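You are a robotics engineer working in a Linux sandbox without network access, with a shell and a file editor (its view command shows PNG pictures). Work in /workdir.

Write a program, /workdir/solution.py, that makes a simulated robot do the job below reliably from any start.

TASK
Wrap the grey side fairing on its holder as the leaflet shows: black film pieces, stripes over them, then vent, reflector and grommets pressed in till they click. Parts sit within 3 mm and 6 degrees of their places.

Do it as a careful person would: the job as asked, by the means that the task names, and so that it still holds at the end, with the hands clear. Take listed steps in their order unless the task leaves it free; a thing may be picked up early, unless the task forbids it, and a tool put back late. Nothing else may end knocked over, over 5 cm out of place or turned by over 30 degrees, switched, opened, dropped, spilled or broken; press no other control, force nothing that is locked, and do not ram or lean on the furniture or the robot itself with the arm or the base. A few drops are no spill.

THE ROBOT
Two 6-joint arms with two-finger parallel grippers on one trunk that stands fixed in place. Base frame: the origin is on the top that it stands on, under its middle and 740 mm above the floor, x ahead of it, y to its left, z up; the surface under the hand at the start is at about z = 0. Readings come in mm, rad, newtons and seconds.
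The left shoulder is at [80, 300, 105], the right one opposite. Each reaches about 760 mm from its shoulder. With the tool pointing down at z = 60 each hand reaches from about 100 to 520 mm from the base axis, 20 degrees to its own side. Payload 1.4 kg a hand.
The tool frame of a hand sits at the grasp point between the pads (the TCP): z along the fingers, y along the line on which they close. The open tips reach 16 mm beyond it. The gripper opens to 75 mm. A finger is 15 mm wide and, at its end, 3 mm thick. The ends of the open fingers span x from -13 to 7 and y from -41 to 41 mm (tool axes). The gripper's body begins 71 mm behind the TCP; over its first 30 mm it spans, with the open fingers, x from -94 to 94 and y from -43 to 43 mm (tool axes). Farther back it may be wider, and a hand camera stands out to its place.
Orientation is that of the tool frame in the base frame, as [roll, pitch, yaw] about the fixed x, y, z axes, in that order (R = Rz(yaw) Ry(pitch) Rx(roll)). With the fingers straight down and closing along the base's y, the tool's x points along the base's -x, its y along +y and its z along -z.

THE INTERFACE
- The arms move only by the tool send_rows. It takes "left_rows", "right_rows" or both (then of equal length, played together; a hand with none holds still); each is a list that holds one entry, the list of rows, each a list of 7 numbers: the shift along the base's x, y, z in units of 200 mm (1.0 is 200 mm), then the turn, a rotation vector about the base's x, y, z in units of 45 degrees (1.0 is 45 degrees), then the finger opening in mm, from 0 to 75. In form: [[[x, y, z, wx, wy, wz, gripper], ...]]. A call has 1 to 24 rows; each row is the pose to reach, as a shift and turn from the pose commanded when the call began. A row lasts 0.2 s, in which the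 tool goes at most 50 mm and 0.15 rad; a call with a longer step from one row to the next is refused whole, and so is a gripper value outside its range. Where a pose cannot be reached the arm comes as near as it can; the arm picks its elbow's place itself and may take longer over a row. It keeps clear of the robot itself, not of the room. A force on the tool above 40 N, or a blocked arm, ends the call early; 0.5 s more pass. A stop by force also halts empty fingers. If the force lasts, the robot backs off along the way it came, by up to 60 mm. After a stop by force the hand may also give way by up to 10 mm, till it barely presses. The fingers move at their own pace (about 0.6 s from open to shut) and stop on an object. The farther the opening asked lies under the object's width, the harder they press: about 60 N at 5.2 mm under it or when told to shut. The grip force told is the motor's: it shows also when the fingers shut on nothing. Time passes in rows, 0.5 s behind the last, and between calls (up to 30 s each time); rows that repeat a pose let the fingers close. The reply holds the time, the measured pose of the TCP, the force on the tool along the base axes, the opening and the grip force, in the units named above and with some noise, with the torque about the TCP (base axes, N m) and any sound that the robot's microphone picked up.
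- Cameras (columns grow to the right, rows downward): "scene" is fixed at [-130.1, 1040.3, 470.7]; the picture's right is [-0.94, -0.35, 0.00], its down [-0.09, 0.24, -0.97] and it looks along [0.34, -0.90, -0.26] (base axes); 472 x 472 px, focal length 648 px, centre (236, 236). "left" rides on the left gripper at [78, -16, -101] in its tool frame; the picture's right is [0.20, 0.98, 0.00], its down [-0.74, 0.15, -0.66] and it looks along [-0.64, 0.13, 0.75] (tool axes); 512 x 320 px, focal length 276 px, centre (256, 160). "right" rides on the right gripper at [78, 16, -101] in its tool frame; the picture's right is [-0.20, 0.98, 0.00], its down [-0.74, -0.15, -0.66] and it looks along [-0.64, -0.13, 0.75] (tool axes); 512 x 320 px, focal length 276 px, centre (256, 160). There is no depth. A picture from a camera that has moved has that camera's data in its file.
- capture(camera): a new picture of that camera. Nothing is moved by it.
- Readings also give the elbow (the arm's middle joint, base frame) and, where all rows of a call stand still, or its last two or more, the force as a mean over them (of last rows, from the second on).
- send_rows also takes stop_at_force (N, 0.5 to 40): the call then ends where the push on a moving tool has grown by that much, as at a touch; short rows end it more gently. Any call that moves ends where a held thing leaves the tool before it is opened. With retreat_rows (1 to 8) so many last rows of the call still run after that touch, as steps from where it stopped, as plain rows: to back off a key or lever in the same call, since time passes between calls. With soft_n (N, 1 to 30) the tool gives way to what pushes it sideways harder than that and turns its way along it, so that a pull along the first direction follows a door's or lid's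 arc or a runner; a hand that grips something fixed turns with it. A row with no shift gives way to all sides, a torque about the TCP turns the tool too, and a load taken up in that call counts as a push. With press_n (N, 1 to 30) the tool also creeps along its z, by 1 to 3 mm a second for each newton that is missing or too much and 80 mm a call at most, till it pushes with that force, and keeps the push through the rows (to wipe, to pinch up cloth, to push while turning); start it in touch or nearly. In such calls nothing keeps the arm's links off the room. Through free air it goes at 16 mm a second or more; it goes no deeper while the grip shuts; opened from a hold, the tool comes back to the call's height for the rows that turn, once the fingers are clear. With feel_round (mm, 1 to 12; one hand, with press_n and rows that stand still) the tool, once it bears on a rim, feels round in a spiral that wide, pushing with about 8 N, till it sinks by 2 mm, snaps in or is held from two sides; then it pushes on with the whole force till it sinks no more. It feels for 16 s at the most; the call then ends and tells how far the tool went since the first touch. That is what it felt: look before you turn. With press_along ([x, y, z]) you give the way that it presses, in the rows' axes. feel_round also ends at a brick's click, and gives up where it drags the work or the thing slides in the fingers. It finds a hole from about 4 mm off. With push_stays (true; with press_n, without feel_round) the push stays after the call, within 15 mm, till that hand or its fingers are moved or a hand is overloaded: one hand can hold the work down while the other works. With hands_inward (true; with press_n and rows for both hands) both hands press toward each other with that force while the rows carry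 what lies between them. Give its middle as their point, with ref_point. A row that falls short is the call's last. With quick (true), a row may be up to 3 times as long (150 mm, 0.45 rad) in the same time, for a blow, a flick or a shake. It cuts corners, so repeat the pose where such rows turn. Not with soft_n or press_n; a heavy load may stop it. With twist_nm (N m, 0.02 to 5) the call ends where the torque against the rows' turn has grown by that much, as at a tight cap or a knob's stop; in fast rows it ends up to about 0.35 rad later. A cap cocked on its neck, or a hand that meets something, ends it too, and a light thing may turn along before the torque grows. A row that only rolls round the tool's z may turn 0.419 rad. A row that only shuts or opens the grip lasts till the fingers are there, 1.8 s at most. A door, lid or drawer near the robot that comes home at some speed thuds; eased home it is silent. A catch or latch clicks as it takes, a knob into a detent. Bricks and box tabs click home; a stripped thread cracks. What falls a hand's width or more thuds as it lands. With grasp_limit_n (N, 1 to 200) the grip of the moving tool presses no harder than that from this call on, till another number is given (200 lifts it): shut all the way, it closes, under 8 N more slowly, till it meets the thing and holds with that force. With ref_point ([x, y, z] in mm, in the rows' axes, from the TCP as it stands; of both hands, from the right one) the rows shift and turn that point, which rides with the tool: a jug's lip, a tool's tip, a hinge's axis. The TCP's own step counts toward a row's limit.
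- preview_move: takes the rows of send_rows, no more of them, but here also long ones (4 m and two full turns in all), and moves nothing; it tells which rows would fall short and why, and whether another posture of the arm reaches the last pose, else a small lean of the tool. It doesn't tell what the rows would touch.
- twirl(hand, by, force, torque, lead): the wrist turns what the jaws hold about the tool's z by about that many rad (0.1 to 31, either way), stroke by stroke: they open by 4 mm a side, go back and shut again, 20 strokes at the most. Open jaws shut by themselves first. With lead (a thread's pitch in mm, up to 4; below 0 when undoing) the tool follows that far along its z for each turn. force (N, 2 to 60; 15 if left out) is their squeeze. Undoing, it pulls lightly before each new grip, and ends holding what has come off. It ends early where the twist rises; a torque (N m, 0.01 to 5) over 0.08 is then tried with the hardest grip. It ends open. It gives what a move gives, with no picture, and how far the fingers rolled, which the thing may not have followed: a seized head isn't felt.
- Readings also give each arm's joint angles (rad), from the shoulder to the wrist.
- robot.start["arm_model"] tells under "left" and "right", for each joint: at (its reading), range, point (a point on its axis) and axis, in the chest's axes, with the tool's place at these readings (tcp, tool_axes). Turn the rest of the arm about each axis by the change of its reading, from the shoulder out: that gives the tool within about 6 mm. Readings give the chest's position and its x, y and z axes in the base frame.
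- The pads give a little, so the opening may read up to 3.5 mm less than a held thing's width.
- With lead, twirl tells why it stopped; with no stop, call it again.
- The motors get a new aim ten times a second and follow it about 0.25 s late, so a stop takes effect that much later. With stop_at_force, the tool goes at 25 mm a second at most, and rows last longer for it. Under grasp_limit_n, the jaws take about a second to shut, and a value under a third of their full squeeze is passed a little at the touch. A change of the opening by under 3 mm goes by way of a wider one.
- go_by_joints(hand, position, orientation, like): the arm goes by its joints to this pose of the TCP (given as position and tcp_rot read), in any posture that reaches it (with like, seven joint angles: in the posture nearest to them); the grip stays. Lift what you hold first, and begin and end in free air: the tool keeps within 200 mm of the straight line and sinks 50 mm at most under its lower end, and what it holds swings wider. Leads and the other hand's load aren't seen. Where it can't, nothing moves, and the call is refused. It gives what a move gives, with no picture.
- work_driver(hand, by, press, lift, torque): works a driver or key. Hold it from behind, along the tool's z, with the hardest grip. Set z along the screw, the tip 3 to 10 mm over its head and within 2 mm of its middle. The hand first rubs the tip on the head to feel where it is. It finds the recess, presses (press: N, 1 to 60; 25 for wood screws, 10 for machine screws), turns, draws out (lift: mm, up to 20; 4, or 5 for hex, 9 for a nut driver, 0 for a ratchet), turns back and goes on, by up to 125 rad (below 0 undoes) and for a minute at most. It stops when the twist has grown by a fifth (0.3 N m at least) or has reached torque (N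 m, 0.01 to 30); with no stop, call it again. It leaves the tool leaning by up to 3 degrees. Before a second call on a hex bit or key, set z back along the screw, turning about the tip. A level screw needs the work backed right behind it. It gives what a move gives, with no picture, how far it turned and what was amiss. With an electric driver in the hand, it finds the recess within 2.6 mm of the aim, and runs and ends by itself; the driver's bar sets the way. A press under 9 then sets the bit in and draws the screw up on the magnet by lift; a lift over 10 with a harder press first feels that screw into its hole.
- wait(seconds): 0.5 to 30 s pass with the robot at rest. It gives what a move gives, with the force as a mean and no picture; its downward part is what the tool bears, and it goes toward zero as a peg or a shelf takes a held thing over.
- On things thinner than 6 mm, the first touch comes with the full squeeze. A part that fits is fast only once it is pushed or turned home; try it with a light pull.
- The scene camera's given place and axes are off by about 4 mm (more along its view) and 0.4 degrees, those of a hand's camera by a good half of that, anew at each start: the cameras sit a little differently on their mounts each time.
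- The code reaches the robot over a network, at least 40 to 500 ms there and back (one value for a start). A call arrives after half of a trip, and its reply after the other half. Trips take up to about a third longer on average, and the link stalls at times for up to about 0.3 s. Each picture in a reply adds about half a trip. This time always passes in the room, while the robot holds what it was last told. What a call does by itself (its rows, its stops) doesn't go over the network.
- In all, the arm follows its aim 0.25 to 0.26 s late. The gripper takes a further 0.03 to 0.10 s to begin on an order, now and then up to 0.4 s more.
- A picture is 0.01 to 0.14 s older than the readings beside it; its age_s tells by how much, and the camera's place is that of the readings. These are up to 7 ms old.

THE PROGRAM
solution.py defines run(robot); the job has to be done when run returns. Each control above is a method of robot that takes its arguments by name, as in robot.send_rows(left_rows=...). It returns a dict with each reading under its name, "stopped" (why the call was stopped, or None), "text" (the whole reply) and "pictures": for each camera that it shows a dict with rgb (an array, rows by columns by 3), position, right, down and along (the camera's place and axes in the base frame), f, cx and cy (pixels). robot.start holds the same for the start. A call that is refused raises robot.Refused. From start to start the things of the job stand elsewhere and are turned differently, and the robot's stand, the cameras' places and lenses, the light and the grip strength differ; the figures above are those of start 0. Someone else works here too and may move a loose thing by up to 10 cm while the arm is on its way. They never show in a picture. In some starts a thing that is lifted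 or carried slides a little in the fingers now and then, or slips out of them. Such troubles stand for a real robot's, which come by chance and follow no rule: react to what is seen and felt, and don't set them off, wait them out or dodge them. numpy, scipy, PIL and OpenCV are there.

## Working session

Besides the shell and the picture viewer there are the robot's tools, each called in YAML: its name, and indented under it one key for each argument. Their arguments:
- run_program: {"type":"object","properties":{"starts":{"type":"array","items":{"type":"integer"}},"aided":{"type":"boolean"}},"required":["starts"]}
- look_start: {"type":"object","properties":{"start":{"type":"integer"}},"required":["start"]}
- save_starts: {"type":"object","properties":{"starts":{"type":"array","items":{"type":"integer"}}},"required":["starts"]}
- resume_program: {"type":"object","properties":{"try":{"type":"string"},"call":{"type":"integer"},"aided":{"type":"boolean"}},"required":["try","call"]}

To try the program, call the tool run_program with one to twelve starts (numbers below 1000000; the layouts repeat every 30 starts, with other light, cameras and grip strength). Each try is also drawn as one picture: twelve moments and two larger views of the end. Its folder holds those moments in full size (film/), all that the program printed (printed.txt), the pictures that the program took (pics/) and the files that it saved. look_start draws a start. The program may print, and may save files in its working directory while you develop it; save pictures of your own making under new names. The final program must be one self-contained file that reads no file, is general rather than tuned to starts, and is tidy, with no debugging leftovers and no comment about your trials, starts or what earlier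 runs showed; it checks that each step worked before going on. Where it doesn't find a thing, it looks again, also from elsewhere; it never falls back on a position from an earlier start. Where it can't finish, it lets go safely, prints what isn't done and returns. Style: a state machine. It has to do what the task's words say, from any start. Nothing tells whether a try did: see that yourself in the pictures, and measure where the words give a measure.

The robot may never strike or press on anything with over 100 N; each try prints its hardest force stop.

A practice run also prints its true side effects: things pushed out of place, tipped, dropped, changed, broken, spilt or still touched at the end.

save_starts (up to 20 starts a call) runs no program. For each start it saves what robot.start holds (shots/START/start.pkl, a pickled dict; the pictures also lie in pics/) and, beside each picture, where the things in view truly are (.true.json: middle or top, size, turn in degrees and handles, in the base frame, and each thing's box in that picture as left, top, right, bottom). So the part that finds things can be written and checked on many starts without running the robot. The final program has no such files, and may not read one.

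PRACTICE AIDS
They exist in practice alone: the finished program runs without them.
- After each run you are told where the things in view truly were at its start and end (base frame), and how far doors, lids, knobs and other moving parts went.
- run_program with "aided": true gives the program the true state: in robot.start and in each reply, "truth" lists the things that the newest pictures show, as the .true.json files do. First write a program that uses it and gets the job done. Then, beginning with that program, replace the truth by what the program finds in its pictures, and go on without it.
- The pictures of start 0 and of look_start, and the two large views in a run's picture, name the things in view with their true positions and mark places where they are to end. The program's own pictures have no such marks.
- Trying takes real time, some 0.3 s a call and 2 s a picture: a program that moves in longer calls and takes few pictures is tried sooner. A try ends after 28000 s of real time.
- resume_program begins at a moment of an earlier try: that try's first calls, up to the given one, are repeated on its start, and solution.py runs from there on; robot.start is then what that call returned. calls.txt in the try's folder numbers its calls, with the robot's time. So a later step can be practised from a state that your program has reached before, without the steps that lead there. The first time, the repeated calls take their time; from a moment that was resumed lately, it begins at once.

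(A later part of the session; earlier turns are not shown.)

```bash
cd /workdir && cat x_pp.py && wc -l src/*.py && head -c 600 solution.py && grep -n "LIMITS" solution.py | head
```

```text
LIMITS[:]=[9,600]
watch(Cell,'shove_block',lambda r,s,a,p: log('RES shoved',r,place(s.blocks[a.hand])))
_f=Arm.follow
def _fl(s,*a,**k):
    r=_f(s,*a,**k)
    if _sys._getframe(1).f_code.co_name=='shove': log('RES shove',place(s.tool),s.lag(),s.force)
    return r
Arm.follow=_fl
watch(PartWork,'close_in',lambda r,s,d,w,p: log('astray',d,s.astray(d)))
def _truth(r,s,part,p):
    for a in s.cell.arms.values():
        for t in a.reply.get('truth') or []:
            if part.name in t['name'] and norm(vec(*t['centre'])-p)<50: log('RES truth',t['centre'],t.get('tilt'),t.get('yaw')); return
watch(Search,'examine',_truth)
@dev
def run(robot):
    import os,re
    layout=int(re.search(r'start(\d+)',os.getcwd()).group(1))%30
    job=make_job(robot); w=job.queue[7 if layout==26 else 9]
    w.last_seen={26:vec(427,-18,11),23:vec(429,-563,11),8:vec(556,-523,11)}[layout]
    job.cell.search.expect(w.part,w.last_seen)
    job.queue[1:]=[w]
    drive(job)
   147 src/a_head.py
    98 src/b_arm.py
   244 src/c_see.py
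   212 src/d_things.py
   471 src/e_robot.py
   236 src/f_find.py
   151 src/g_cell.py
   448 src/h_film.py
   559 src/i_part.py
    57 src/j_job.py
  2623 total
"""Wraps the grey side fairing: four black films, two stripes, then vent, reflector and grommets.

The job is a state machine (class Job, at the end). Everything is found with the hand cameras by
fitting shape models to edges in the pictures; the fits to the fairing also calibrate the arms.
Lengths are in mm, angles in rad, poses are 4 x 4 matrices in the base frame. A tool pose has
its origin between the fingertips.
"""
import collections
import contextlib
import copy
import functools
import itertools

import cv2
import numpy as np
from scipy.optimize import minimize
from scipy.sparse.csgraph2632:_T0=_time.time(); LIMITS=[30,600]
2638:            if _time.time()-_T0>LIMITS[0]*60 or _N[0]-(RESUME[1] if RESUME else 0)>LIMITS[1]: raise _Timeout()
2689:        if _time.time()-_T0>LIMITS[0]*60: raise _Timeout()
2740:LIMITS[:]=[9,600]
```

run_program:
  starts: [26,56,86,116,146,176,23,53,83,8,38]
  aided: true

```text
start 26: the program ran to its end; ended at 305 s after 126 calls; force stops 0; side effects: none; picture: runs/069_start26/film.png
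truly, at the start (base frame, mm): long black film piece middle [413.0, -241.0, 70.0], turned 177.0 degrees; teal vinyl stripe middle [372.0, -396.0, 70.0], turned 177.0 degrees; tapered black film piece middle [357.0, 302.0, 70.0], turned 21.0 degrees; red vinyl stripe middle [265.0, 439.0, 70.0], turned 21.0 degrees; pointed black film piece middle [293.0, 370.0, 70.0], turned 21.0 degrees; short black film piece middle [356.0, -319.0, 70.0], turned 177.0 degrees; black vent grille middle [427.0, -18.0, 11.0], turned -90.0 degrees; orange reflector middle [451.0, 227.0, 10.0], turned 77.0 degrees; rubber grommet middle [539.0, -127.0, 9.0], turned -23.0 degrees; rubber grommet middle [311.0, -189.0, 9.0], turned 166.0 degrees; rubber grommet middle [229.0, -302.0, 18.0], turned -47.0 degrees; liner block middle [434.0, -315.0, 35.0], turned -93.0 degrees; liner block middle [359.0, 386.0, 35.0], turned -69.0 degrees; stepped side panel middle [394.0, -470.0, 64.0], turned -90.0 degrees; stepped side panel middle [394.0, -515.0, 64.0], turned -90.0 degrees; orange felt squeegee middle [198.0, -274.0, 5.0], turned -73.0 degrees
truly, at the end (base frame, mm): long black film piece middle [413.0, -241.0, 70.0], turned 177.0 degrees; teal vinyl stripe middle [372.0, -396.0, 70.0], turned 177.0 degrees; tapered black film piece middle [357.0, 302.0, 70.0], turned 21.0 degrees; red vinyl stripe middle [265.0, 439.0, 70.0], turned 21.0 degrees; pointed black film piece middle [293.0, 370.0, 70.0], turned 21.0 degrees; black vent grille middle [319.0, 31.0, 45.0], turned -90.0 degrees; rubber grommet middle [539.0, -127.0, 9.0], turned -23.0 degrees; rubber grommet middle [229.0, -302.0, 18.0], turned -47.0 degrees; liner block middle [359.0, 386.0, 35.0], turned -69.0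 degrees; stepped side panel middle [394.0, -470.0, 64.0], turned -90.0 degrees; liner block middle [434.0, -315.0, 35.0], turned -93.0 degrees; stepped side panel middle [394.0, -515.0, 64.0], turned -90.0 degrees; slotted rack middle [385.0, -515.0, 9.0], turned -90.0 degrees; teal header sign middle [385.0, -560.0, 40.0], turned 0.0 degrees; orange felt squeegee middle [198.0, -274.0, 5.0], turned -73.0 degrees; pegged shelf middle [380.0, -650.0, 23.0], turned 0.0 degrees
The fairing is wrapped and fitted.

start 56: the program ran to its end; ended at 295 s after 132 calls; force stops 0; side effects: none; picture: runs/069_start56/film.png
truly, at the start (base frame, mm): long black film piece middle [413.0, -241.0, 70.0], turned 177.0 degrees; teal vinyl stripe middle [372.0, -396.0, 70.0], turned 177.0 degrees; tapered black film piece middle [357.0, 302.0, 70.0], turned 21.0 degrees; red vinyl stripe middle [265.0, 439.0, 70.0], turned 21.0 degrees; pointed black film piece middle [293.0, 370.0, 70.0], turned 21.0 degrees; short black film piece middle [356.0, -319.0, 70.0], turned 177.0 degrees; black vent grille middle [427.0, -18.0, 11.0], turned -90.0 degrees; orange reflector middle [451.0, 227.0, 10.0], turned 77.0 degrees; rubber grommet middle [539.0, -127.0, 9.0], turned -23.0 degrees; rubber grommet middle [311.0, -189.0, 9.0], turned 166.0 degrees; rubber grommet middle [229.0, -302.0, 18.0], turned -47.0 degrees; liner block middle [434.0, -315.0, 35.0], turned -93.0 degrees; liner block middle [359.0, 386.0, 35.0], turned -69.0 degrees; stepped side panel middle [394.0, -470.0, 64.0], turned -90.0 degrees; stepped side panel middle [394.0, -515.0, 64.0], turned -90.0 degrees; orange felt squeegee middle [198.0, -274.0, 5.0], turned -73.0 degrees
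truly, at the end (base frame, mm): long black film piece middle [413.0, -241.0, 70.0], turned 177.0 degrees; teal vinyl stripe middle [372.0, -396.0, 70.0], turned 177.0 degrees; tapered black film piece middle [357.0, 302.0, 70.0], turned 21.0 degrees; short black film piece middle [356.0, -319.0, 70.0], turned 177.0 degrees; black vent grille middle [319.0, 31.0, 45.0], turned -89.0 degrees; orange reflector middle [451.0, 227.0, 10.0], turned 77.0 degrees; rubber grommet middle [539.0, -127.0, 9.0], turned -23.0 degrees; rubber grommet middle [311.0, -189.0, 9.0], turned 166.0 degrees; rubber grommet middle [229.0, -302.0, 18.0], turned -47.0 degrees; liner block middle [359.0, 386.0, 35.0], turned -69.0 degrees; stepped side panel middle [394.0, -470.0, 64.0], turned -90.0 degrees; liner block middle [434.0, -315.0, 35.0], turned -93.0 degrees; stepped side panel middle [394.0, -515.0, 64.0], turned -90.0 degrees; slotted rack middle [385.0, -515.0, 9.0], turned -90.0 degrees; teal header sign middle [385.0, -560.0, 40.0], turned 0.0 degrees; orange felt squeegee middle [198.0, -274.0, 5.0], turned -73.0 degrees
The fairing is wrapped and fitted.

start 86: the program ran to its end; ended at 449 s after 185 calls; force stops 0; side effects: none; picture: runs/069_start86/film.png
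truly, at the start (base frame, mm): long black film piece middle [413.0, -241.0, 70.0], turned 177.0 degrees; teal vinyl stripe middle [372.0, -396.0, 70.0], turned 177.0 degrees; tapered black film piece middle [357.0, 302.0, 70.0], turned 21.0 degrees; red vinyl stripe middle [265.0, 439.0, 70.0], turned 21.0 degrees; pointed black film piece middle [293.0, 370.0, 70.0], turned 21.0 degrees; short black film piece middle [356.0, -319.0, 70.0], turned 177.0 degrees; black vent grille middle [427.0, -18.0, 11.0], turned -90.0 degrees; orange reflector middle [451.0, 227.0, 10.0], turned 77.0 degrees; rubber grommet middle [539.0, -127.0, 9.0], turned -23.0 degrees; rubber grommet middle [229.0, -302.0, 18.0], turned -47.0 degrees; liner block middle [434.0, -315.0, 35.0], turned -93.0 degrees; liner block middle [359.0, 386.0, 35.0], turned -69.0 degrees; stepped side panel middle [394.0, -470.0, 64.0], turned -90.0 degrees; stepped side panel middle [394.0, -515.0, 64.0], turned -90.0 degrees; orange felt squeegee middle [198.0, -274.0, 5.0], turned -73.0 degrees; slotted rack middle [385.0, -515.0, 9.0], turned -90.0 degrees
truly, at the end (base frame, mm): long black film piece middle [413.0, -241.0, 70.0], turned 177.0 degrees; teal vinyl stripe middle [372.0, -396.0, 70.0], turned 177.0 degrees; tapered black film piece middle [357.0, 302.0, 70.0], turned 21.0 degrees; red vinyl stripe middle [265.0, 439.0, 70.0], turned 21.0 degrees; pointed black film piece middle [293.0, 370.0, 70.0], turned 21.0 degrees; short black film piece middle [356.0, -319.0, 70.0], turned 177.0 degrees; black vent grille middle [54.0, 117.0, 10.0], turned 174.0 degrees; orange reflector middle [451.0, 227.0, 10.0], turned 77.0 degrees; rubber grommet middle [539.0, -127.0, 9.0], turned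 -23.0 degrees; rubber grommet middle [229.0, -302.0, 18.0], turned -47.0 degrees; liner block middle [359.0, 386.0, 35.0], turned -69.0 degrees; stepped side panel middle [394.0, -470.0, 64.0], turned -90.0 degrees; liner block middle [434.0, -315.0, 35.0], turned -93.0 degrees; stepped side panel middle [394.0, -515.0, 64.0], turned -90.0 degrees; slotted rack middle [385.0, -515.0, 9.0], turned -90.0 degrees; teal header sign middle [385.0, -560.0, 40.0], turned 0.0 degrees
Trouble: the vent is not in the fingers
Trouble: the vent is not in the fingers
DEV WATCHDOG

start 116: the program ran to its end; ended at 305 s after 138 calls; force stops 0; side effects: none; picture: runs/069_start116/film.png
truly, at the start (base frame, mm): long black film piece middle [413.0, -241.0, 70.0], turned 177.0 degrees; teal vinyl stripe middle [372.0, -396.0, 70.0], turned 177.0 degrees; tapered black film piece middle [357.0, 302.0, 70.0], turned 21.0 degrees; red vinyl stripe middle [265.0, 439.0, 70.0], turned 21.0 degrees; pointed black film piece middle [293.0, 370.0, 70.0], turned 21.0 degrees; short black film piece middle [356.0, -319.0, 70.0], turned 177.0 degrees; black vent grille middle [427.0, -18.0, 11.0], turned -90.0 degrees; orange reflector middle [451.0, 227.0, 10.0], turned 77.0 degrees; rubber grommet middle [539.0, -127.0, 9.0], turned -23.0 degrees; rubber grommet middle [229.0, -302.0, 18.0], turned -47.0 degrees; liner block middle [434.0, -315.0, 35.0], turned -93.0 degrees; liner block middle [359.0, 386.0, 35.0], turned -69.0 degrees; stepped side panel middle [394.0, -470.0, 64.0], turned -90.0 degrees; stepped side panel middle [394.0, -515.0, 64.0], turned -90.0 degrees; orange felt squeegee middle [198.0, -274.0, 5.0], turned -73.0 degrees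; slotted rack middle [385.0, -515.0, 9.0], turned -90.0 degrees
truly, at the end (base frame, mm): long black film piece middle [413.0, -241.0, 70.0], turned 177.0 degrees; teal vinyl stripe middle [372.0, -396.0, 70.0], turned 177.0 degrees; tapered black film piece middle [357.0, 302.0, 70.0], turned 21.0 degrees; red vinyl stripe middle [265.0, 439.0, 70.0], turned 21.0 degrees; pointed black film piece middle [293.0, 370.0, 70.0], turned 21.0 degrees; short black film piece middle [356.0, -319.0, 70.0], turned 177.0 degrees; black vent grille middle [320.0, 32.0, 45.0], turned -89.0 degrees; orange reflector middle [451.0, 227.0, 10.0], turned 77.0 degrees; rubber grommet middle [539.0, -127.0, 9.0], turned -23.0 degrees; rubber grommet middle [311.0, -189.0, 9.0], turned 166.0 degrees; rubber grommet middle [229.0, -302.0, 18.0], turned -47.0 degrees; liner block middle [359.0, 386.0, 35.0], turned -69.0 degrees; stepped side panel middle [394.0, -470.0, 64.0], turned -90.0 degrees; liner block middle [434.0, -315.0, 35.0], turned -93.0 degrees; stepped side panel middle [394.0, -515.0, 64.0], turned -90.0 degrees; slotted rack middle [385.0, -515.0, 9.0], turned -90.0 degrees
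The fairing is wrapped and fitted.

start 146: the program ran to its end; ended at 358 s after 142 calls; force stops 0; side effects: none; picture: runs/069_start146/film.png
truly, at the start (base frame, mm): long black film piece middle [413.0, -241.0, 70.0], turned 177.0 degrees; teal vinyl stripe middle [372.0, -396.0, 70.0], turned 177.0 degrees; tapered black film piece middle [357.0, 302.0, 70.0], turned 21.0 degrees; red vinyl stripe middle [265.0, 439.0, 70.0], turned 21.0 degrees; pointed black film piece middle [293.0, 370.0, 70.0], turned 21.0 degrees; short black film piece middle [356.0, -319.0, 70.0], turned 177.0 degrees; black vent grille middle [427.0, -18.0, 11.0], turned -90.0 degrees; orange reflector middle [451.0, 227.0, 10.0], turned 77.0 degrees; rubber grommet middle [539.0, -127.0, 9.0], turned -23.0 degrees; rubber grommet middle [311.0, -189.0, 9.0], turned 166.0 degrees; rubber grommet middle [229.0, -302.0, 18.0], turned -47.0 degrees; liner block middle [434.0, -315.0, 35.0], turned -93.0 degrees; liner block middle [359.0, 386.0, 35.0], turned -69.0 degrees; stepped side panel middle [394.0, -470.0, 64.0], turned -90.0 degrees; stepped side panel middle [394.0, -515.0, 64.0], turned -90.0 degrees; orange felt squeegee middle [198.0, -274.0, 5.0], turned -73.0 degrees
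truly, at the end (base frame, mm): long black film piece middle [413.0, -241.0, 70.0], turned 177.0 degrees; teal vinyl stripe middle [372.0, -396.0, 70.0], turned 177.0 degrees; tapered black film piece middle [357.0, 302.0, 70.0], turned 21.0 degrees; red vinyl stripe middle [265.0, 439.0, 70.0], turned 21.0 degrees; pointed black film piece middle [293.0, 370.0, 70.0], turned 21.0 degrees; short black film piece middle [356.0, -319.0, 70.0], turned 177.0 degrees; black vent grille middle [319.0, 31.0, 45.0], turned -89.0 degrees; orange reflector middle [451.0, 227.0, 10.0], turned 77.0 degrees; rubber grommet middle [539.0, -127.0, 9.0], turned -23.0 degrees; rubber grommet middle [311.0, -189.0, 9.0], turned 166.0 degrees; rubber grommet middle [229.0, -302.0, 18.0], turned -47.0 degrees; liner block middle [359.0, 386.0, 35.0], turned -69.0 degrees; stepped side panel middle [394.0, -470.0, 64.0], turned -90.0 degrees; liner block middle [434.0, -315.0, 35.0], turned -93.0 degrees; stepped side panel middle [394.0, -515.0, 64.0], turned -90.0 degrees; slotted rack middle [385.0, -515.0, 9.0], turned -90.0 degrees
Trouble: the vent is held by its edge only
The fairing is wrapped and fitted.

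start 176: the program ran to its end; ended at 369 s after 187 calls; force stops 0; side effects: none; picture: runs/069_start176/film.png
truly, at the start (base frame, mm): long black film piece middle [413.0, -241.0, 70.0], turned 177.0 degrees; teal vinyl stripe middle [372.0, -396.0, 70.0], turned 177.0 degrees; tapered black film piece middle [357.0, 302.0, 70.0], turned 21.0 degrees; red vinyl stripe middle [265.0, 439.0, 70.0], turned 21.0 degrees; pointed black film piece middle [293.0, 370.0, 70.0], turned 21.0 degrees; short black film piece middle [356.0, -319.0, 70.0], turned 177.0 degrees; black vent grille middle [427.0, -18.0, 11.0], turned -90.0 degrees; orange reflector middle [451.0, 227.0, 10.0], turned 77.0 degrees; rubber grommet middle [539.0, -127.0, 9.0], turned -23.0 degrees; rubber grommet middle [311.0, -189.0, 9.0], turned 166.0 degrees; rubber grommet middle [229.0, -302.0, 18.0], turned -47.0 degrees; liner block middle [434.0, -315.0, 35.0], turned -93.0 degrees; liner block middle [359.0, 386.0, 35.0], turned -69.0 degrees; stepped side panel middle [394.0, -470.0, 64.0], turned -90.0 degrees; stepped side panel middle [394.0, -515.0, 64.0], turned -90.0 degrees; orange felt squeegee middle [198.0, -274.0, 5.0], turned -73.0 degrees
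truly, at the end (base frame, mm): long black film piece middle [413.0, -241.0, 70.0], turned 177.0 degrees; teal vinyl stripe middle [372.0, -396.0, 70.0], turned 177.0 degrees; tapered black film piece middle [357.0, 302.0, 70.0], turned 21.0 degrees; short black film piece middle [356.0, -319.0, 70.0], turned 177.0 degrees; black vent grille middle [320.0, 31.0, 45.0], turned -89.0 degrees; orange reflector middle [451.0, 227.0, 10.0], turned 77.0 degrees; rubber grommet middle [539.0, -127.0, 9.0], turned -23.0 degrees; rubber grommet middle [311.0, -189.0, 9.0], turned 166.0 degrees; rubber grommet middle [229.0, -302.0, 18.0], turned -47.0 degrees; liner block middle [359.0, 386.0, 35.0], turned -69.0 degrees; stepped side panel middle [394.0, -470.0, 64.0], turned -90.0 degrees; liner block middle [434.0, -315.0, 35.0], turned -93.0 degrees; stepped side panel middle [394.0, -515.0, 64.0], turned -90.0 degrees; slotted rack middle [385.0, -515.0, 9.0], turned -90.0 degrees; teal header sign middle [385.0, -560.0, 40.0], turned 0.0 degrees; orange felt squeegee middle [198.0, -274.0, 5.0], turned -73.0 degrees
Trouble: the vent is not in the fingers
Trouble: the vent is not in the fingers
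Trouble: a pose is out of reach of the left arm
The fairing is wrapped and fitted.

start 23: the program ran to its end; ended at 198 s after 106 calls; force stops 0; side effects: none; picture: runs/069_start23/film.png
truly, at the start (base frame, mm): long black film piece middle [434.0, -357.0, 70.0], turned 180.0 degrees; teal vinyl stripe middle [402.0, -514.0, 70.0], turned -180.0 degrees; tapered black film piece middle [329.0, 133.0, 70.0], turned -14.0 degrees; red vinyl stripe middle [332.0, 295.0, 70.0], turned -14.0 degrees; pointed black film piece middle [316.0, 218.0, 70.0], turned -14.0 degrees; short black film piece middle [380.0, -438.0, 70.0], turned -180.0 degrees; black vent grille middle [175.0, 14.0, 10.0], turned 165.0 degrees; orange reflector middle [536.0, -166.0, 10.0], turned 109.0 degrees; rubber grommet middle [256.0, -311.0, 9.0], turned 175.0 degrees; rubber grommet middle [484.0, -292.0, 9.0], turned 30.0 degrees; rubber grommet middle [429.0, -563.0, 9.0], turned -79.0 degrees; liner block middle [377.0, 197.0, 35.0], turned -104.0 degrees; orange felt squeegee middle [152.0, -404.0, 5.0], turned -109.0 degrees; stepped side panel middle [394.0, -620.0, 64.0], turned -90.0 degrees; slotted rack middle [385.0, -665.0, 9.0], turned -90.0 degrees; stepped side panel middle [394.0, -665.0, 64.0], turned -90.0 degrees
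truly, at the end (base frame, mm): long black film piece middle [433.0, -340.0, 70.0], turned -179.0 degrees; teal vinyl stripe middle [404.0, -498.0, 70.0], turned -179.0 degrees; tapered black film piece middle [329.0, 133.0, 70.0], turned -14.0 degrees; red vinyl stripe middle [332.0, 295.0, 70.0], turned -14.0 degrees; pointed black film piece middle [316.0, 218.0, 70.0], turned -14.0 degrees; short black film piece middle [381.0, -422.0, 70.0], turned -179.0 degrees; orange reflector middle [536.0, -166.0, 10.0], turned 109.0 degrees; rubber grommet middle [256.0, -311.0, 9.0], turned 175.0 degrees; rubber grommet middle [484.0, -292.0, 9.0], turned 30.0 degrees; rubber grommet middle [327.0, -263.0, 25.0], turned 12.0 degrees; liner block middle [460.0, -413.0, 35.0], turned -89.0 degrees; liner block middle [377.0, 197.0, 35.0], turned -104.0 degrees; orange felt squeegee middle [152.0, -404.0, 5.0], turned -109.0 degrees; cross screwdriver middle [300.0, 578.0, 15.0], turned 0.0 degrees; grey side fairing middle [318.0, -141.0, 27.0], turned -90.0 degrees; stepped side panel middle [394.0, -620.0, 64.0], turned -90.0 degrees
The fairing is wrapped and fitted.

start 53: the program ran to its end; ended at 219 s after 115 calls; force stops 0; side effects: none; picture: runs/069_start53/film.png
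truly, at the start (base frame, mm): long black film piece middle [434.0, -357.0, 70.0], turned 180.0 degrees; teal vinyl stripe middle [402.0, -514.0, 70.0], turned -180.0 degrees; tapered black film piece middle [329.0, 133.0, 70.0], turned -14.0 degrees; red vinyl stripe middle [332.0, 295.0, 70.0], turned -14.0 degrees; pointed black film piece middle [316.0, 218.0, 70.0], turned -14.0 degrees; short black film piece middle [380.0, -438.0, 70.0], turned -180.0 degrees; black vent grille middle [175.0, 14.0, 10.0], turned 165.0 degrees; orange reflector middle [536.0, -166.0, 10.0], turned 109.0 degrees; rubber grommet middle [256.0, -311.0, 9.0], turned 175.0 degrees; rubber grommet middle [429.0, -563.0, 9.0], turned -79.0 degrees; liner block middle [377.0, 197.0, 35.0], turned -104.0 degrees; orange felt squeegee middle [152.0, -404.0, 5.0], turned -109.0 degrees; stepped side panel middle [394.0, -620.0, 64.0], turned -90.0 degrees; slotted rack middle [385.0, -665.0, 9.0], turned -90.0 degrees; stepped side panel middle [394.0, -665.0, 64.0], turned -90.0 degrees; teal header sign middle [385.0, -710.0, 40.0], turned 0.0 degrees
truly, at the end (base frame, mm): long black film piece middle [433.0, -339.0, 70.0], turned -179.0 degrees; teal vinyl stripe middle [404.0, -497.0, 70.0], turned -179.0 degrees; tapered black film piece middle [329.0, 133.0, 70.0], turned -14.0 degrees; red vinyl stripe middle [332.0, 295.0, 70.0], turned -14.0 degrees; pointed black film piece middle [316.0, 218.0, 70.0], turned -14.0 degrees; short black film piece middle [381.0, -421.0, 70.0], turned -179.0 degrees; black vent grille middle [175.0, 14.0, 10.0], turned 165.0 degrees; orange reflector middle [536.0, -166.0, 10.0], turned 109.0 degrees; rubber grommet middle [256.0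, -311.0, 9.0], turned 175.0 degrees; rubber grommet middle [484.0, -292.0, 9.0], turned 30.0 degrees; rubber grommet middle [329.0, -263.0, 25.0], turned 17.0 degrees; liner block middle [459.0, -413.0, 35.0], turned -89.0 degrees; liner block middle [377.0, 197.0, 35.0], turned -104.0 degrees; orange felt squeegee middle [152.0, -404.0, 5.0], turned -109.0 degrees; cross screwdriver middle [300.0, 578.0, 15.0], turned 0.0 degrees; stepped side panel middle [394.0, -620.0, 64.0], turned -90.0 degrees
The fairing is wrapped and fitted.

start 83: the program ran to its end; ended at 216 s after 109 calls; force stops 0; side effects: none; picture: runs/069_start83/film.png
truly, at the start (base frame, mm): long black film piece middle [434.0, -357.0, 70.0], turned 180.0 degrees; teal vinyl stripe middle [402.0, -514.0, 70.0], turned -180.0 degrees; tapered black film piece middle [329.0, 133.0, 70.0], turned -14.0 degrees; red vinyl stripe middle [332.0, 295.0, 70.0], turned -14.0 degrees; pointed black film piece middle [316.0, 218.0, 70.0], turned -14.0 degrees; short black film piece middle [380.0, -438.0, 70.0], turned -180.0 degrees; black vent grille middle [175.0, 14.0, 10.0], turned 165.0 degrees; orange reflector middle [536.0, -166.0, 10.0], turned 109.0 degrees; rubber grommet middle [256.0, -311.0, 9.0], turned 175.0 degrees; rubber grommet middle [484.0, -292.0, 9.0], turned 30.0 degrees; rubber grommet middle [429.0, -563.0, 9.0], turned -79.0 degrees; liner block middle [377.0, 197.0, 35.0], turned -104.0 degrees; orange felt squeegee middle [152.0, -404.0, 5.0], turned -109.0 degrees; stepped side panel middle [394.0, -620.0, 64.0], turned -90.0 degrees; slotted rack middle [385.0, -665.0, 9.0], turned -90.0 degrees; stepped side panel middle [394.0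, -665.0, 64.0], turned -90.0 degrees
truly, at the end (base frame, mm): long black film piece middle [433.0, -337.0, 70.0], turned -179.0 degrees; teal vinyl stripe middle [404.0, -496.0, 70.0], turned -179.0 degrees; tapered black film piece middle [329.0, 133.0, 70.0], turned -14.0 degrees; red vinyl stripe middle [332.0, 295.0, 70.0], turned -14.0 degrees; pointed black film piece middle [316.0, 218.0, 70.0], turned -14.0 degrees; short black film piece middle [381.0, -419.0, 70.0], turned -179.0 degrees; black vent grille middle [175.0, 14.0, 10.0], turned 165.0 degrees; orange reflector middle [536.0, -166.0, 10.0], turned 109.0 degrees; rubber grommet middle [484.0, -292.0, 9.0], turned 30.0 degrees; liner block middle [459.0, -411.0, 35.0], turned -89.0 degrees; liner block middle [377.0, 197.0, 35.0], turned -104.0 degrees; orange felt squeegee middle [152.0, -404.0, 5.0], turned -109.0 degrees; cross screwdriver middle [300.0, 578.0, 15.0], turned 0.0 degrees; grey side fairing middle [318.0, -142.0, 27.0], turned -90.0 degrees; stepped side panel middle [394.0, -620.0, 64.0], turned -90.0 degrees; stepped side panel middle [394.0, -665.0, 64.0], turned -90.0 degrees
The fairing is wrapped and fitted.

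start 8: the program ran to its end; ended at 219 s after 118 calls; force stops 0; side effects: none; picture: runs/069_start8/film.png
truly, at the start (base frame, mm): long black film piece middle [435.0, -303.0, 70.0], turned 174.0 degrees; teal vinyl stripe middle [386.0, -456.0, 70.0], turned 174.0 degrees; tapered black film piece middle [458.0, 176.0, 70.0], turned 3.0 degrees; red vinyl stripe middle [412.0, 335.0, 70.0], turned 3.0 degrees; pointed black film piece middle [414.0, 258.0, 70.0], turned 3.0 degrees; short black film piece middle [375.0, -378.0, 70.0], turned 174.0 degrees; black vent grille middle [227.0, 146.0, 10.0], turned 43.0 degrees; orange reflector middle [538.0, 67.0, 10.0], turned 32.0 degrees; rubber grommet middle [263.0, -359.0, 18.0], turned 33.0 degrees; rubber grommet middle [273.0, -411.0, 13.0], turned -47.0 degrees; rubber grommet middle [556.0, -523.0, 9.0], turned 159.0 degrees; liner block middle [484.0, 255.0, 35.0], turned -87.0 degrees; orange felt squeegee middle [241.0, -377.0, 5.0], turned -98.0 degrees; stepped side panel middle [394.0, -570.0, 64.0], turned -90.0 degrees; slotted rack middle [385.0, -615.0, 9.0], turned -90.0 degrees; stepped side panel middle [394.0, -615.0, 64.0], turned -90.0 degrees
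truly, at the end (base frame, mm): long black film piece middle [436.0, -275.0, 70.0], turned 176.0 degrees; teal vinyl stripe middle [392.0, -429.0, 70.0], turned 176.0 degrees; tapered black film piece middle [458.0, 176.0, 70.0], turned 3.0 degrees; red vinyl stripe middle [412.0, 335.0, 70.0], turned 3.0 degrees; pointed black film piece middle [414.0, 258.0, 70.0], turned 3.0 degrees; short black film piece middle [377.0, -351.0, 70.0], turned 176.0 degrees; black vent grille middle [227.0, 146.0, 10.0], turned 43.0 degrees; orange reflector middle [538.0, 67.0, 10.0], turned 32.0 degrees; rubber grommet middle [263.0, -359.0, 18.0], turned 33.0 degrees; rubber grommet middle [273.0, -411.0, 13.0], turned -47.0 degrees; rubber grommet middle [328.0, -214.0, 25.0], turned -114.0 degrees; orange felt squeegee middle [241.0, -377.0, 5.0], turned -98.0 degrees; liner block middle [455.0, -349.0, 35.0], turned -94.0 degrees; stepped side panel middle [394.0, -570.0, 64.0], turned -90.0 degrees; liner block middle [484.0, 255.0, 35.0], turned -87.0 degrees; stepped side panel middle [394.0, -615.0, 64.0], turned -90.0 degrees
The fairing is wrapped and fitted.

start 38: the program ran to its end; ended at 220 s after 114 calls; force stops 0; side effects: none; picture: runs/069_start38/film.png
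truly, at the start (base frame, mm): long black film piece middle [435.0, -303.0, 70.0], turned 174.0 degrees; teal vinyl stripe middle [386.0, -456.0, 70.0], turned 174.0 degrees; tapered black film piece middle [458.0, 176.0, 70.0], turned 3.0 degrees; red vinyl stripe middle [412.0, 335.0, 70.0], turned 3.0 degrees; pointed black film piece middle [414.0, 258.0, 70.0], turned 3.0 degrees; short black film piece middle [375.0, -378.0, 70.0], turned 174.0 degrees; black vent grille middle [227.0, 146.0, 10.0], turned 43.0 degrees; orange reflector middle [538.0, 67.0, 10.0], turned 32.0 degrees; rubber grommet middle [263.0, -359.0, 18.0], turned 33.0 degrees; rubber grommet middle [273.0, -411.0, 13.0], turned -47.0 degrees; rubber grommet middle [556.0, -523.0, 9.0], turned 159.0 degrees; liner block middle [484.0, 255.0, 35.0], turned -87.0 degrees; orange felt squeegee middle [241.0, -377.0, 5.0], turned -98.0 degrees; stepped side panel middle [394.0, -570.0, 64.0], turned -90.0 degrees; slotted rack middle [385.0, -615.0, 9.0], turned -90.0 degrees; stepped side panel middle [394.0, -615.0, 64.0], turned -90.0 degrees
truly, at the end (base frame, mm): long black film piece middle [436.0, -281.0, 70.0], turned 176.0 degrees; teal vinyl stripe middle [392.0, -435.0, 70.0], turned 176.0 degrees; tapered black film piece middle [458.0, 176.0, 70.0], turned 3.0 degrees; red vinyl stripe middle [412.0, 335.0, 70.0], turned 3.0 degrees; pointed black film piece middle [414.0, 258.0, 70.0], turned 3.0 degrees; short black film piece middle [377.0, -358.0, 70.0], turned 176.0 degrees; black vent grille middle [227.0, 146.0, 10.0], turned 43.0 degrees; orange reflector middle [538.0, 67.0, 10.0], turned 32.0 degrees; rubber grommet middle [263.0, -359.0, 18.0], turned 33.0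 degrees; rubber grommet middle [273.0, -411.0, 13.0], turned -47.0 degrees; rubber grommet middle [329.0, -212.0, 25.0], turned -112.0 degrees; orange felt squeegee middle [241.0, -377.0, 5.0], turned -98.0 degrees; liner block middle [455.0, -356.0, 35.0], turned -94.0 degrees; stepped side panel middle [394.0, -570.0, 64.0], turned -90.0 degrees; liner block middle [484.0, 255.0, 35.0], turned -87.0 degrees; stepped side panel middle [394.0, -615.0, 64.0], turned -90.0 degrees
The fairing is wrapped and fitted.
```

```bash
cd /workdir && for s in 86 176; do echo == $s; grep -vE "^\s*$" runs/069_start$s/log.txt | grep -E "STATE|Trouble|plan|RES|examine|locate|in_hand|astray" | cut -c1-210 | tail -70; done
```

```text
== 86
[68]    fit locate_part 56/136 [-0.39 -1.18 -1.51  0.   -0.08  2.21]
[68] locate [1.3 0.3 0.1] False 
[70]    fit locate_part 50/136 [-0.46 -0.7  -0.81 -0.01 -0.05  1.99]
[70] locate [ 1.6 -0.9  0.1] False 
[70] astray 0 [1.   0.11 0.08]
[72] PRINT Trouble: the vent is not in the fingers
[72] STATE back_off vent t 167.5
[75] STATE look_again vent t 172.5
[75] STATE begin vent t 172.5
[82] examine vent [433. -18.  18.] ('vent', array([432.4, -19.7,  14.9]), 'tilt 4')
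[82] RES truth [427.0, -18.0, 11.0] 59 -90.0
[82] STATE make_room vent t 188.8
[82] STATE approach vent t 188.8
[82] plan vent left None cost 0.2 lean -10 roll 0 op 75 pick z [ 0.22  0.03 -0.98] x [-0.97  0.05 -0.22] place z [-0.   -0.17 -0.98] x [ 0.    0.98 -0.17] [370. 200.   7.]
[86]    fit locate_part 102/191 [ 1.04 -0.2  -2.06 -0.24 -0.03  0.16]
[86] locate [-5.2  1.1 -0.5] False 
[88]    fit locate_part 107/188 [ 1.34  0.47 -1.49 -0.18 -0.01  0.23]
[88] locate [2.7 0.9 0.1] True 
[88] astray 28 [4.06 0.05 1.97]
[88] STATE take vent t 210.4
[91]    fit locate_part 68/174 [ 1.63 -1.63 -2.21 -0.    0.03  0.24]
[91] locate [-3.1 -1.8 -0.3] False 
[93]    fit locate_part 69/171 [ 1.31 -1.63 -2.5  -0.01  0.03  0.19]
[93] locate [-0. -0. -0.] False 
[93] astray 0 [0.41 0.69 0.67]
[96]    fit locate_part 70/186 [ 0.31 -0.73 -0.43 -0.16 -0.02 -2.62]
[96] locate [ 8.1 -4.  -0.4] False 
[96] in_hand False tips [ 4.  -8.  -0.2] turn [-0. -0. -0.] opening 64.8
[96] STATE set_down vent t 222.0
[101] STATE look_again vent t 234.7
[101] STATE begin vent t 234.7
[107] examine vent [370. 200.   9.] ('vent', array([372. , 197.1,  11.2]), 'tilt 59')
[107] RES truth [369.0, 199.0, 11.0] 59 -179.0
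[107] STATE make_room vent t 245.7
[107] STATE approach vent t 245.7
[107] plan vent left None cost 0.3 lean 45 roll 0 op 75 pick z [-0.04 -0.25 -0.97] x [-0.04  0.97 -0.24] place z [ 0.    0.57 -0.82] x [0.   0.82 0.57] [150. 120.   9.]
[110]    fit locate_part 122/128 [-0.61 -1.06 -4.41  0.14  0.04  0.48]
[110] locate [ 0.7 -1.2  0.1] True 
[110] astray 28 [1.95 0.93 0.68]
[110] STATE take vent t 260.5
[113]    fit locate_part 76/88 [ 0.75 -1.38 -5.73  0.01 -0.02 -0.36]
[113] locate [ 0.6 -0.3  0.1] True 
[113] astray 0 [0.1  0.67 0.32]
[116]    fit locate_part 101/121 [ 3.02 -0.69 -0.27 -0.01 -0.03 -0.26]
[116] locate [-0.6 -7.7  0.5] True 
[116] in_hand True tips [-7.7 -2.4 -0.4] turn [0. 0. 0.] opening 64.2
[116] STATE set_down vent t 269.6
[121] STATE look_again vent t 282.3
[121] STATE begin vent t 282.3
[127] examine vent [150. 120.  11.] ('vent', array([155.9, 121.4,   8.9]), 'tilt 5')
[127] RES truth [153.0, 121.0, 10.0] 0 -179.0
[127] STATE make_room vent t 292.6
[127] STATE approach vent t 292.6
[127] plan vent left vent cost 1.2 lean -10 roll 0 op 38 pick z [-0.18  0.09 -0.98] x [ 0.98  0.04 -0.17] place z [ 0.   -0.17 -0.98] x [-0.01  0.98 -0.17] [324.  31.  42.]
[130]    fit locate_part 92/117 [ 3.58  0.76 -5.58  0.   -0.12 -0.13]
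[130] locate [ 0.2 -1.   0.1] True 
[130] astray 28 [1.08 1.63 0.57]
[130] STATE take vent t 307.8
[133]    fit locate_part 95/129 [ 3.98  1.31 -5.09 -0.01 -0.19 -0.05]
[133] locate [ 0.5  0.5 -0. ] True 
[135]    fit locate_part 100/130 [ 4.45  1.56 -4.84 -0.01 -0.2   0.2 ]
[135] locate [ 1.  -0.7  0.2] True 
[137]    fit locate_part 100/128 [ 4.58  0.84 -4.91 -0.   -0.18 -0.08]
[137] locate [-0.1  0.1 -0. ] True 
[137] astray 0 [0.48 0.06 0.41]
[139] PRINT Trouble: the vent is not in the fingers
[139] STATE back_off vent t 322.0
[142] STATE look_again vent t 326.8
[142] STATE begin vent t 326.8
[148] examine vent [156. 121.  11.] None
== 176
[112] in_hand True tips [ 3.2 -1.5  3.2] turn [-0. -0. -2.] opening 63.5
[112] STATE set_down vent t 219.3
[117] STATE look_again vent t 231.0
[117] STATE begin vent t 231.0
[124] examine vent [170. 122.  13.] ('vent', array([172.4, 125.6,  12.5]), 'tilt 116')
[124] RES truth [170.0, 123.0, 11.0] 115 -6.0
[124] STATE make_room vent t 245.1
[124] STATE approach vent t 245.1
[124] plan vent left None cost 1.2 lean -90 roll 0 op 75 pick z [ 0.07  0.44 -0.9 ] x [0.1  0.89 0.44] place z [-0.45 -0.26 -0.86] x [ 0.74  0.43 -0.52] [170. 120.  12.]
[127]    fit locate_part 122/171 [-0.39 -0.48 -0.16  0.01  0.15 -0.11]
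[127] locate [ 0.3 -0.4  0.2] True 
[127] astray 28 [0.94 0.41 1.28]
[127] STATE take vent t 258.4
[130]    fit locate_part 102/165 [-0.24 -0.35  0.33 -0.01  0.09  0.16]
[130] locate [0.1 0.9 0. ] True 
[132]    fit locate_part 104/171 [ 0.25 -0.14  0.67  0.03  0.14  0.8 ]
[132] locate [-0.6 -1.  -0.3] True 
[132] astray 0 [0.65 0.46 0.86]
[135]    fit locate_part 140/145 [ 0.27 -0.8   0.98 -0.08  0.19 -0.39]
[135] locate [ 0.7 -0.1  0.4] True 
[135] in_hand True tips [ 0.1 -3.3  1.1] turn [ 0. -0.  0.] opening 64.1
[135] STATE set_down vent t 267.3
[140] STATE look_again vent t 278.1
[140] STATE begin vent t 278.1
[146] examine vent [168. 119.  13.] ('vent', array([168.1, 119.5,  10.1]), 'tilt 61')
[146] RES truth [163.0, 119.0, 11.0] 59 -57.0
[146] STATE make_room vent t 287.4
[146] STATE approach vent t 287.4
[146] plan vent left None cost 1.0 lean -55 roll 0 op 75 pick z [ 0.11  0.01 -0.99] x [0.84 0.54 0.1 ] place z [-0.   -0.73 -0.68] x [ 0.    0.68 -0.73] [170.  60.   8.]
[149]    fit locate_part 110/168 [-0.34 -2.07  0.67 -0.03  0.08 -0.09]
[149] locate [ 0.3 -0.8  0.1] True 
[149] astray 28 [0.77 0.05 0.08]
[149] STATE take vent t 301.7
[152]    fit locate_part 100/185 [-0.81 -1.57  0.13 -0.09  0.12 -0.7 ]
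[152] locate [0.2 1.2 0. ] False 
[152] astray 0 [0.6  0.67 0.86]
[155]    fit locate_part 152/165 [ 0.15 -1.76  0.53 -0.05  0.04  0.43]
[155] locate [ 0.7 -0.3  0.1] True 
[155] in_hand True tips [ 0.3 -1.5  0. ] turn [ 0. -0. -0.] opening 64.1
[155] STATE set_down vent t 308.9
[160] STATE look_again vent t 320.0
[160] STATE begin vent t 320.0
[166] examine vent [170.  60.  11.] ('vent', array([167.5,  60.5,   9.2]), 'tilt 2')
[166] RES truth [164.0, 61.0, 10.0] 0 0.0
[166] STATE make_room vent t 328.4
[166] STATE approach vent t 328.4
[166] plan vent left vent cost 0.0 lean 0 roll 0 op 38 pick z [ 0.01  0.03 -1.  ] x [-1.    0.   -0.01] place z [-0. -0. -1.] x [ 0.  1. -0.] [323.  31.  42.]
[169]    fit locate_part 109/118 [ 2.81  1.67 -6.54 -0.04 -0.14 -0.38]
[169] locate [ 0.3 -0.3  0.1] True 
[169] astray 28 [0.32 1.01 0.97]
[169] STATE take vent t 337.1
[172]    fit locate_part 108/117 [ 3.32  1.88 -7.79 -0.06 -0.12 -0.15]
[172] locate [-0.  -0.1  0. ] True 
[172] astray 0 [1.02 0.37 1.08]
[175]    fit locate_part 48/56 [ 0.87  1.53 -3.14 -0.   -0.08  0.53]
[175] locate [-1.8  0.5 -0.2] True 
[175] in_hand True tips [-0.7 -0.4  7.6] turn [ 0.  0. -1.] opening 14.2
[175] STATE bring vent t 344.9
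[177]    fit locate_part 37/44 [ 3.75  0.84 -3.64 -0.01 -0.06  0.07]
[177] locate [ 0.  0. -0.] True 
[177] in_hand True tips [-0.7 -0.5  7.6] turn [ 0.  0. -1.] opening 14.2
[177] STATE touch vent t 349.1
[180]    fit locate_part 36/44 [ 1.36 -0.59 -1.99 -0.01  0.01 -0.85]
[180] locate [-0.1 -0.9  0. ] True 
[180] in_hand True tips [-0.8  0.3  7.6] turn [0. 0. 0.] opening 14.2
[180] STATE slide vent t 353.1
[182] STATE push_home vent t 361.1
[186] STATE check vent t 366.0
[186] STATE next_work  t 366.0
[186] STATE finish  t 366.0
```

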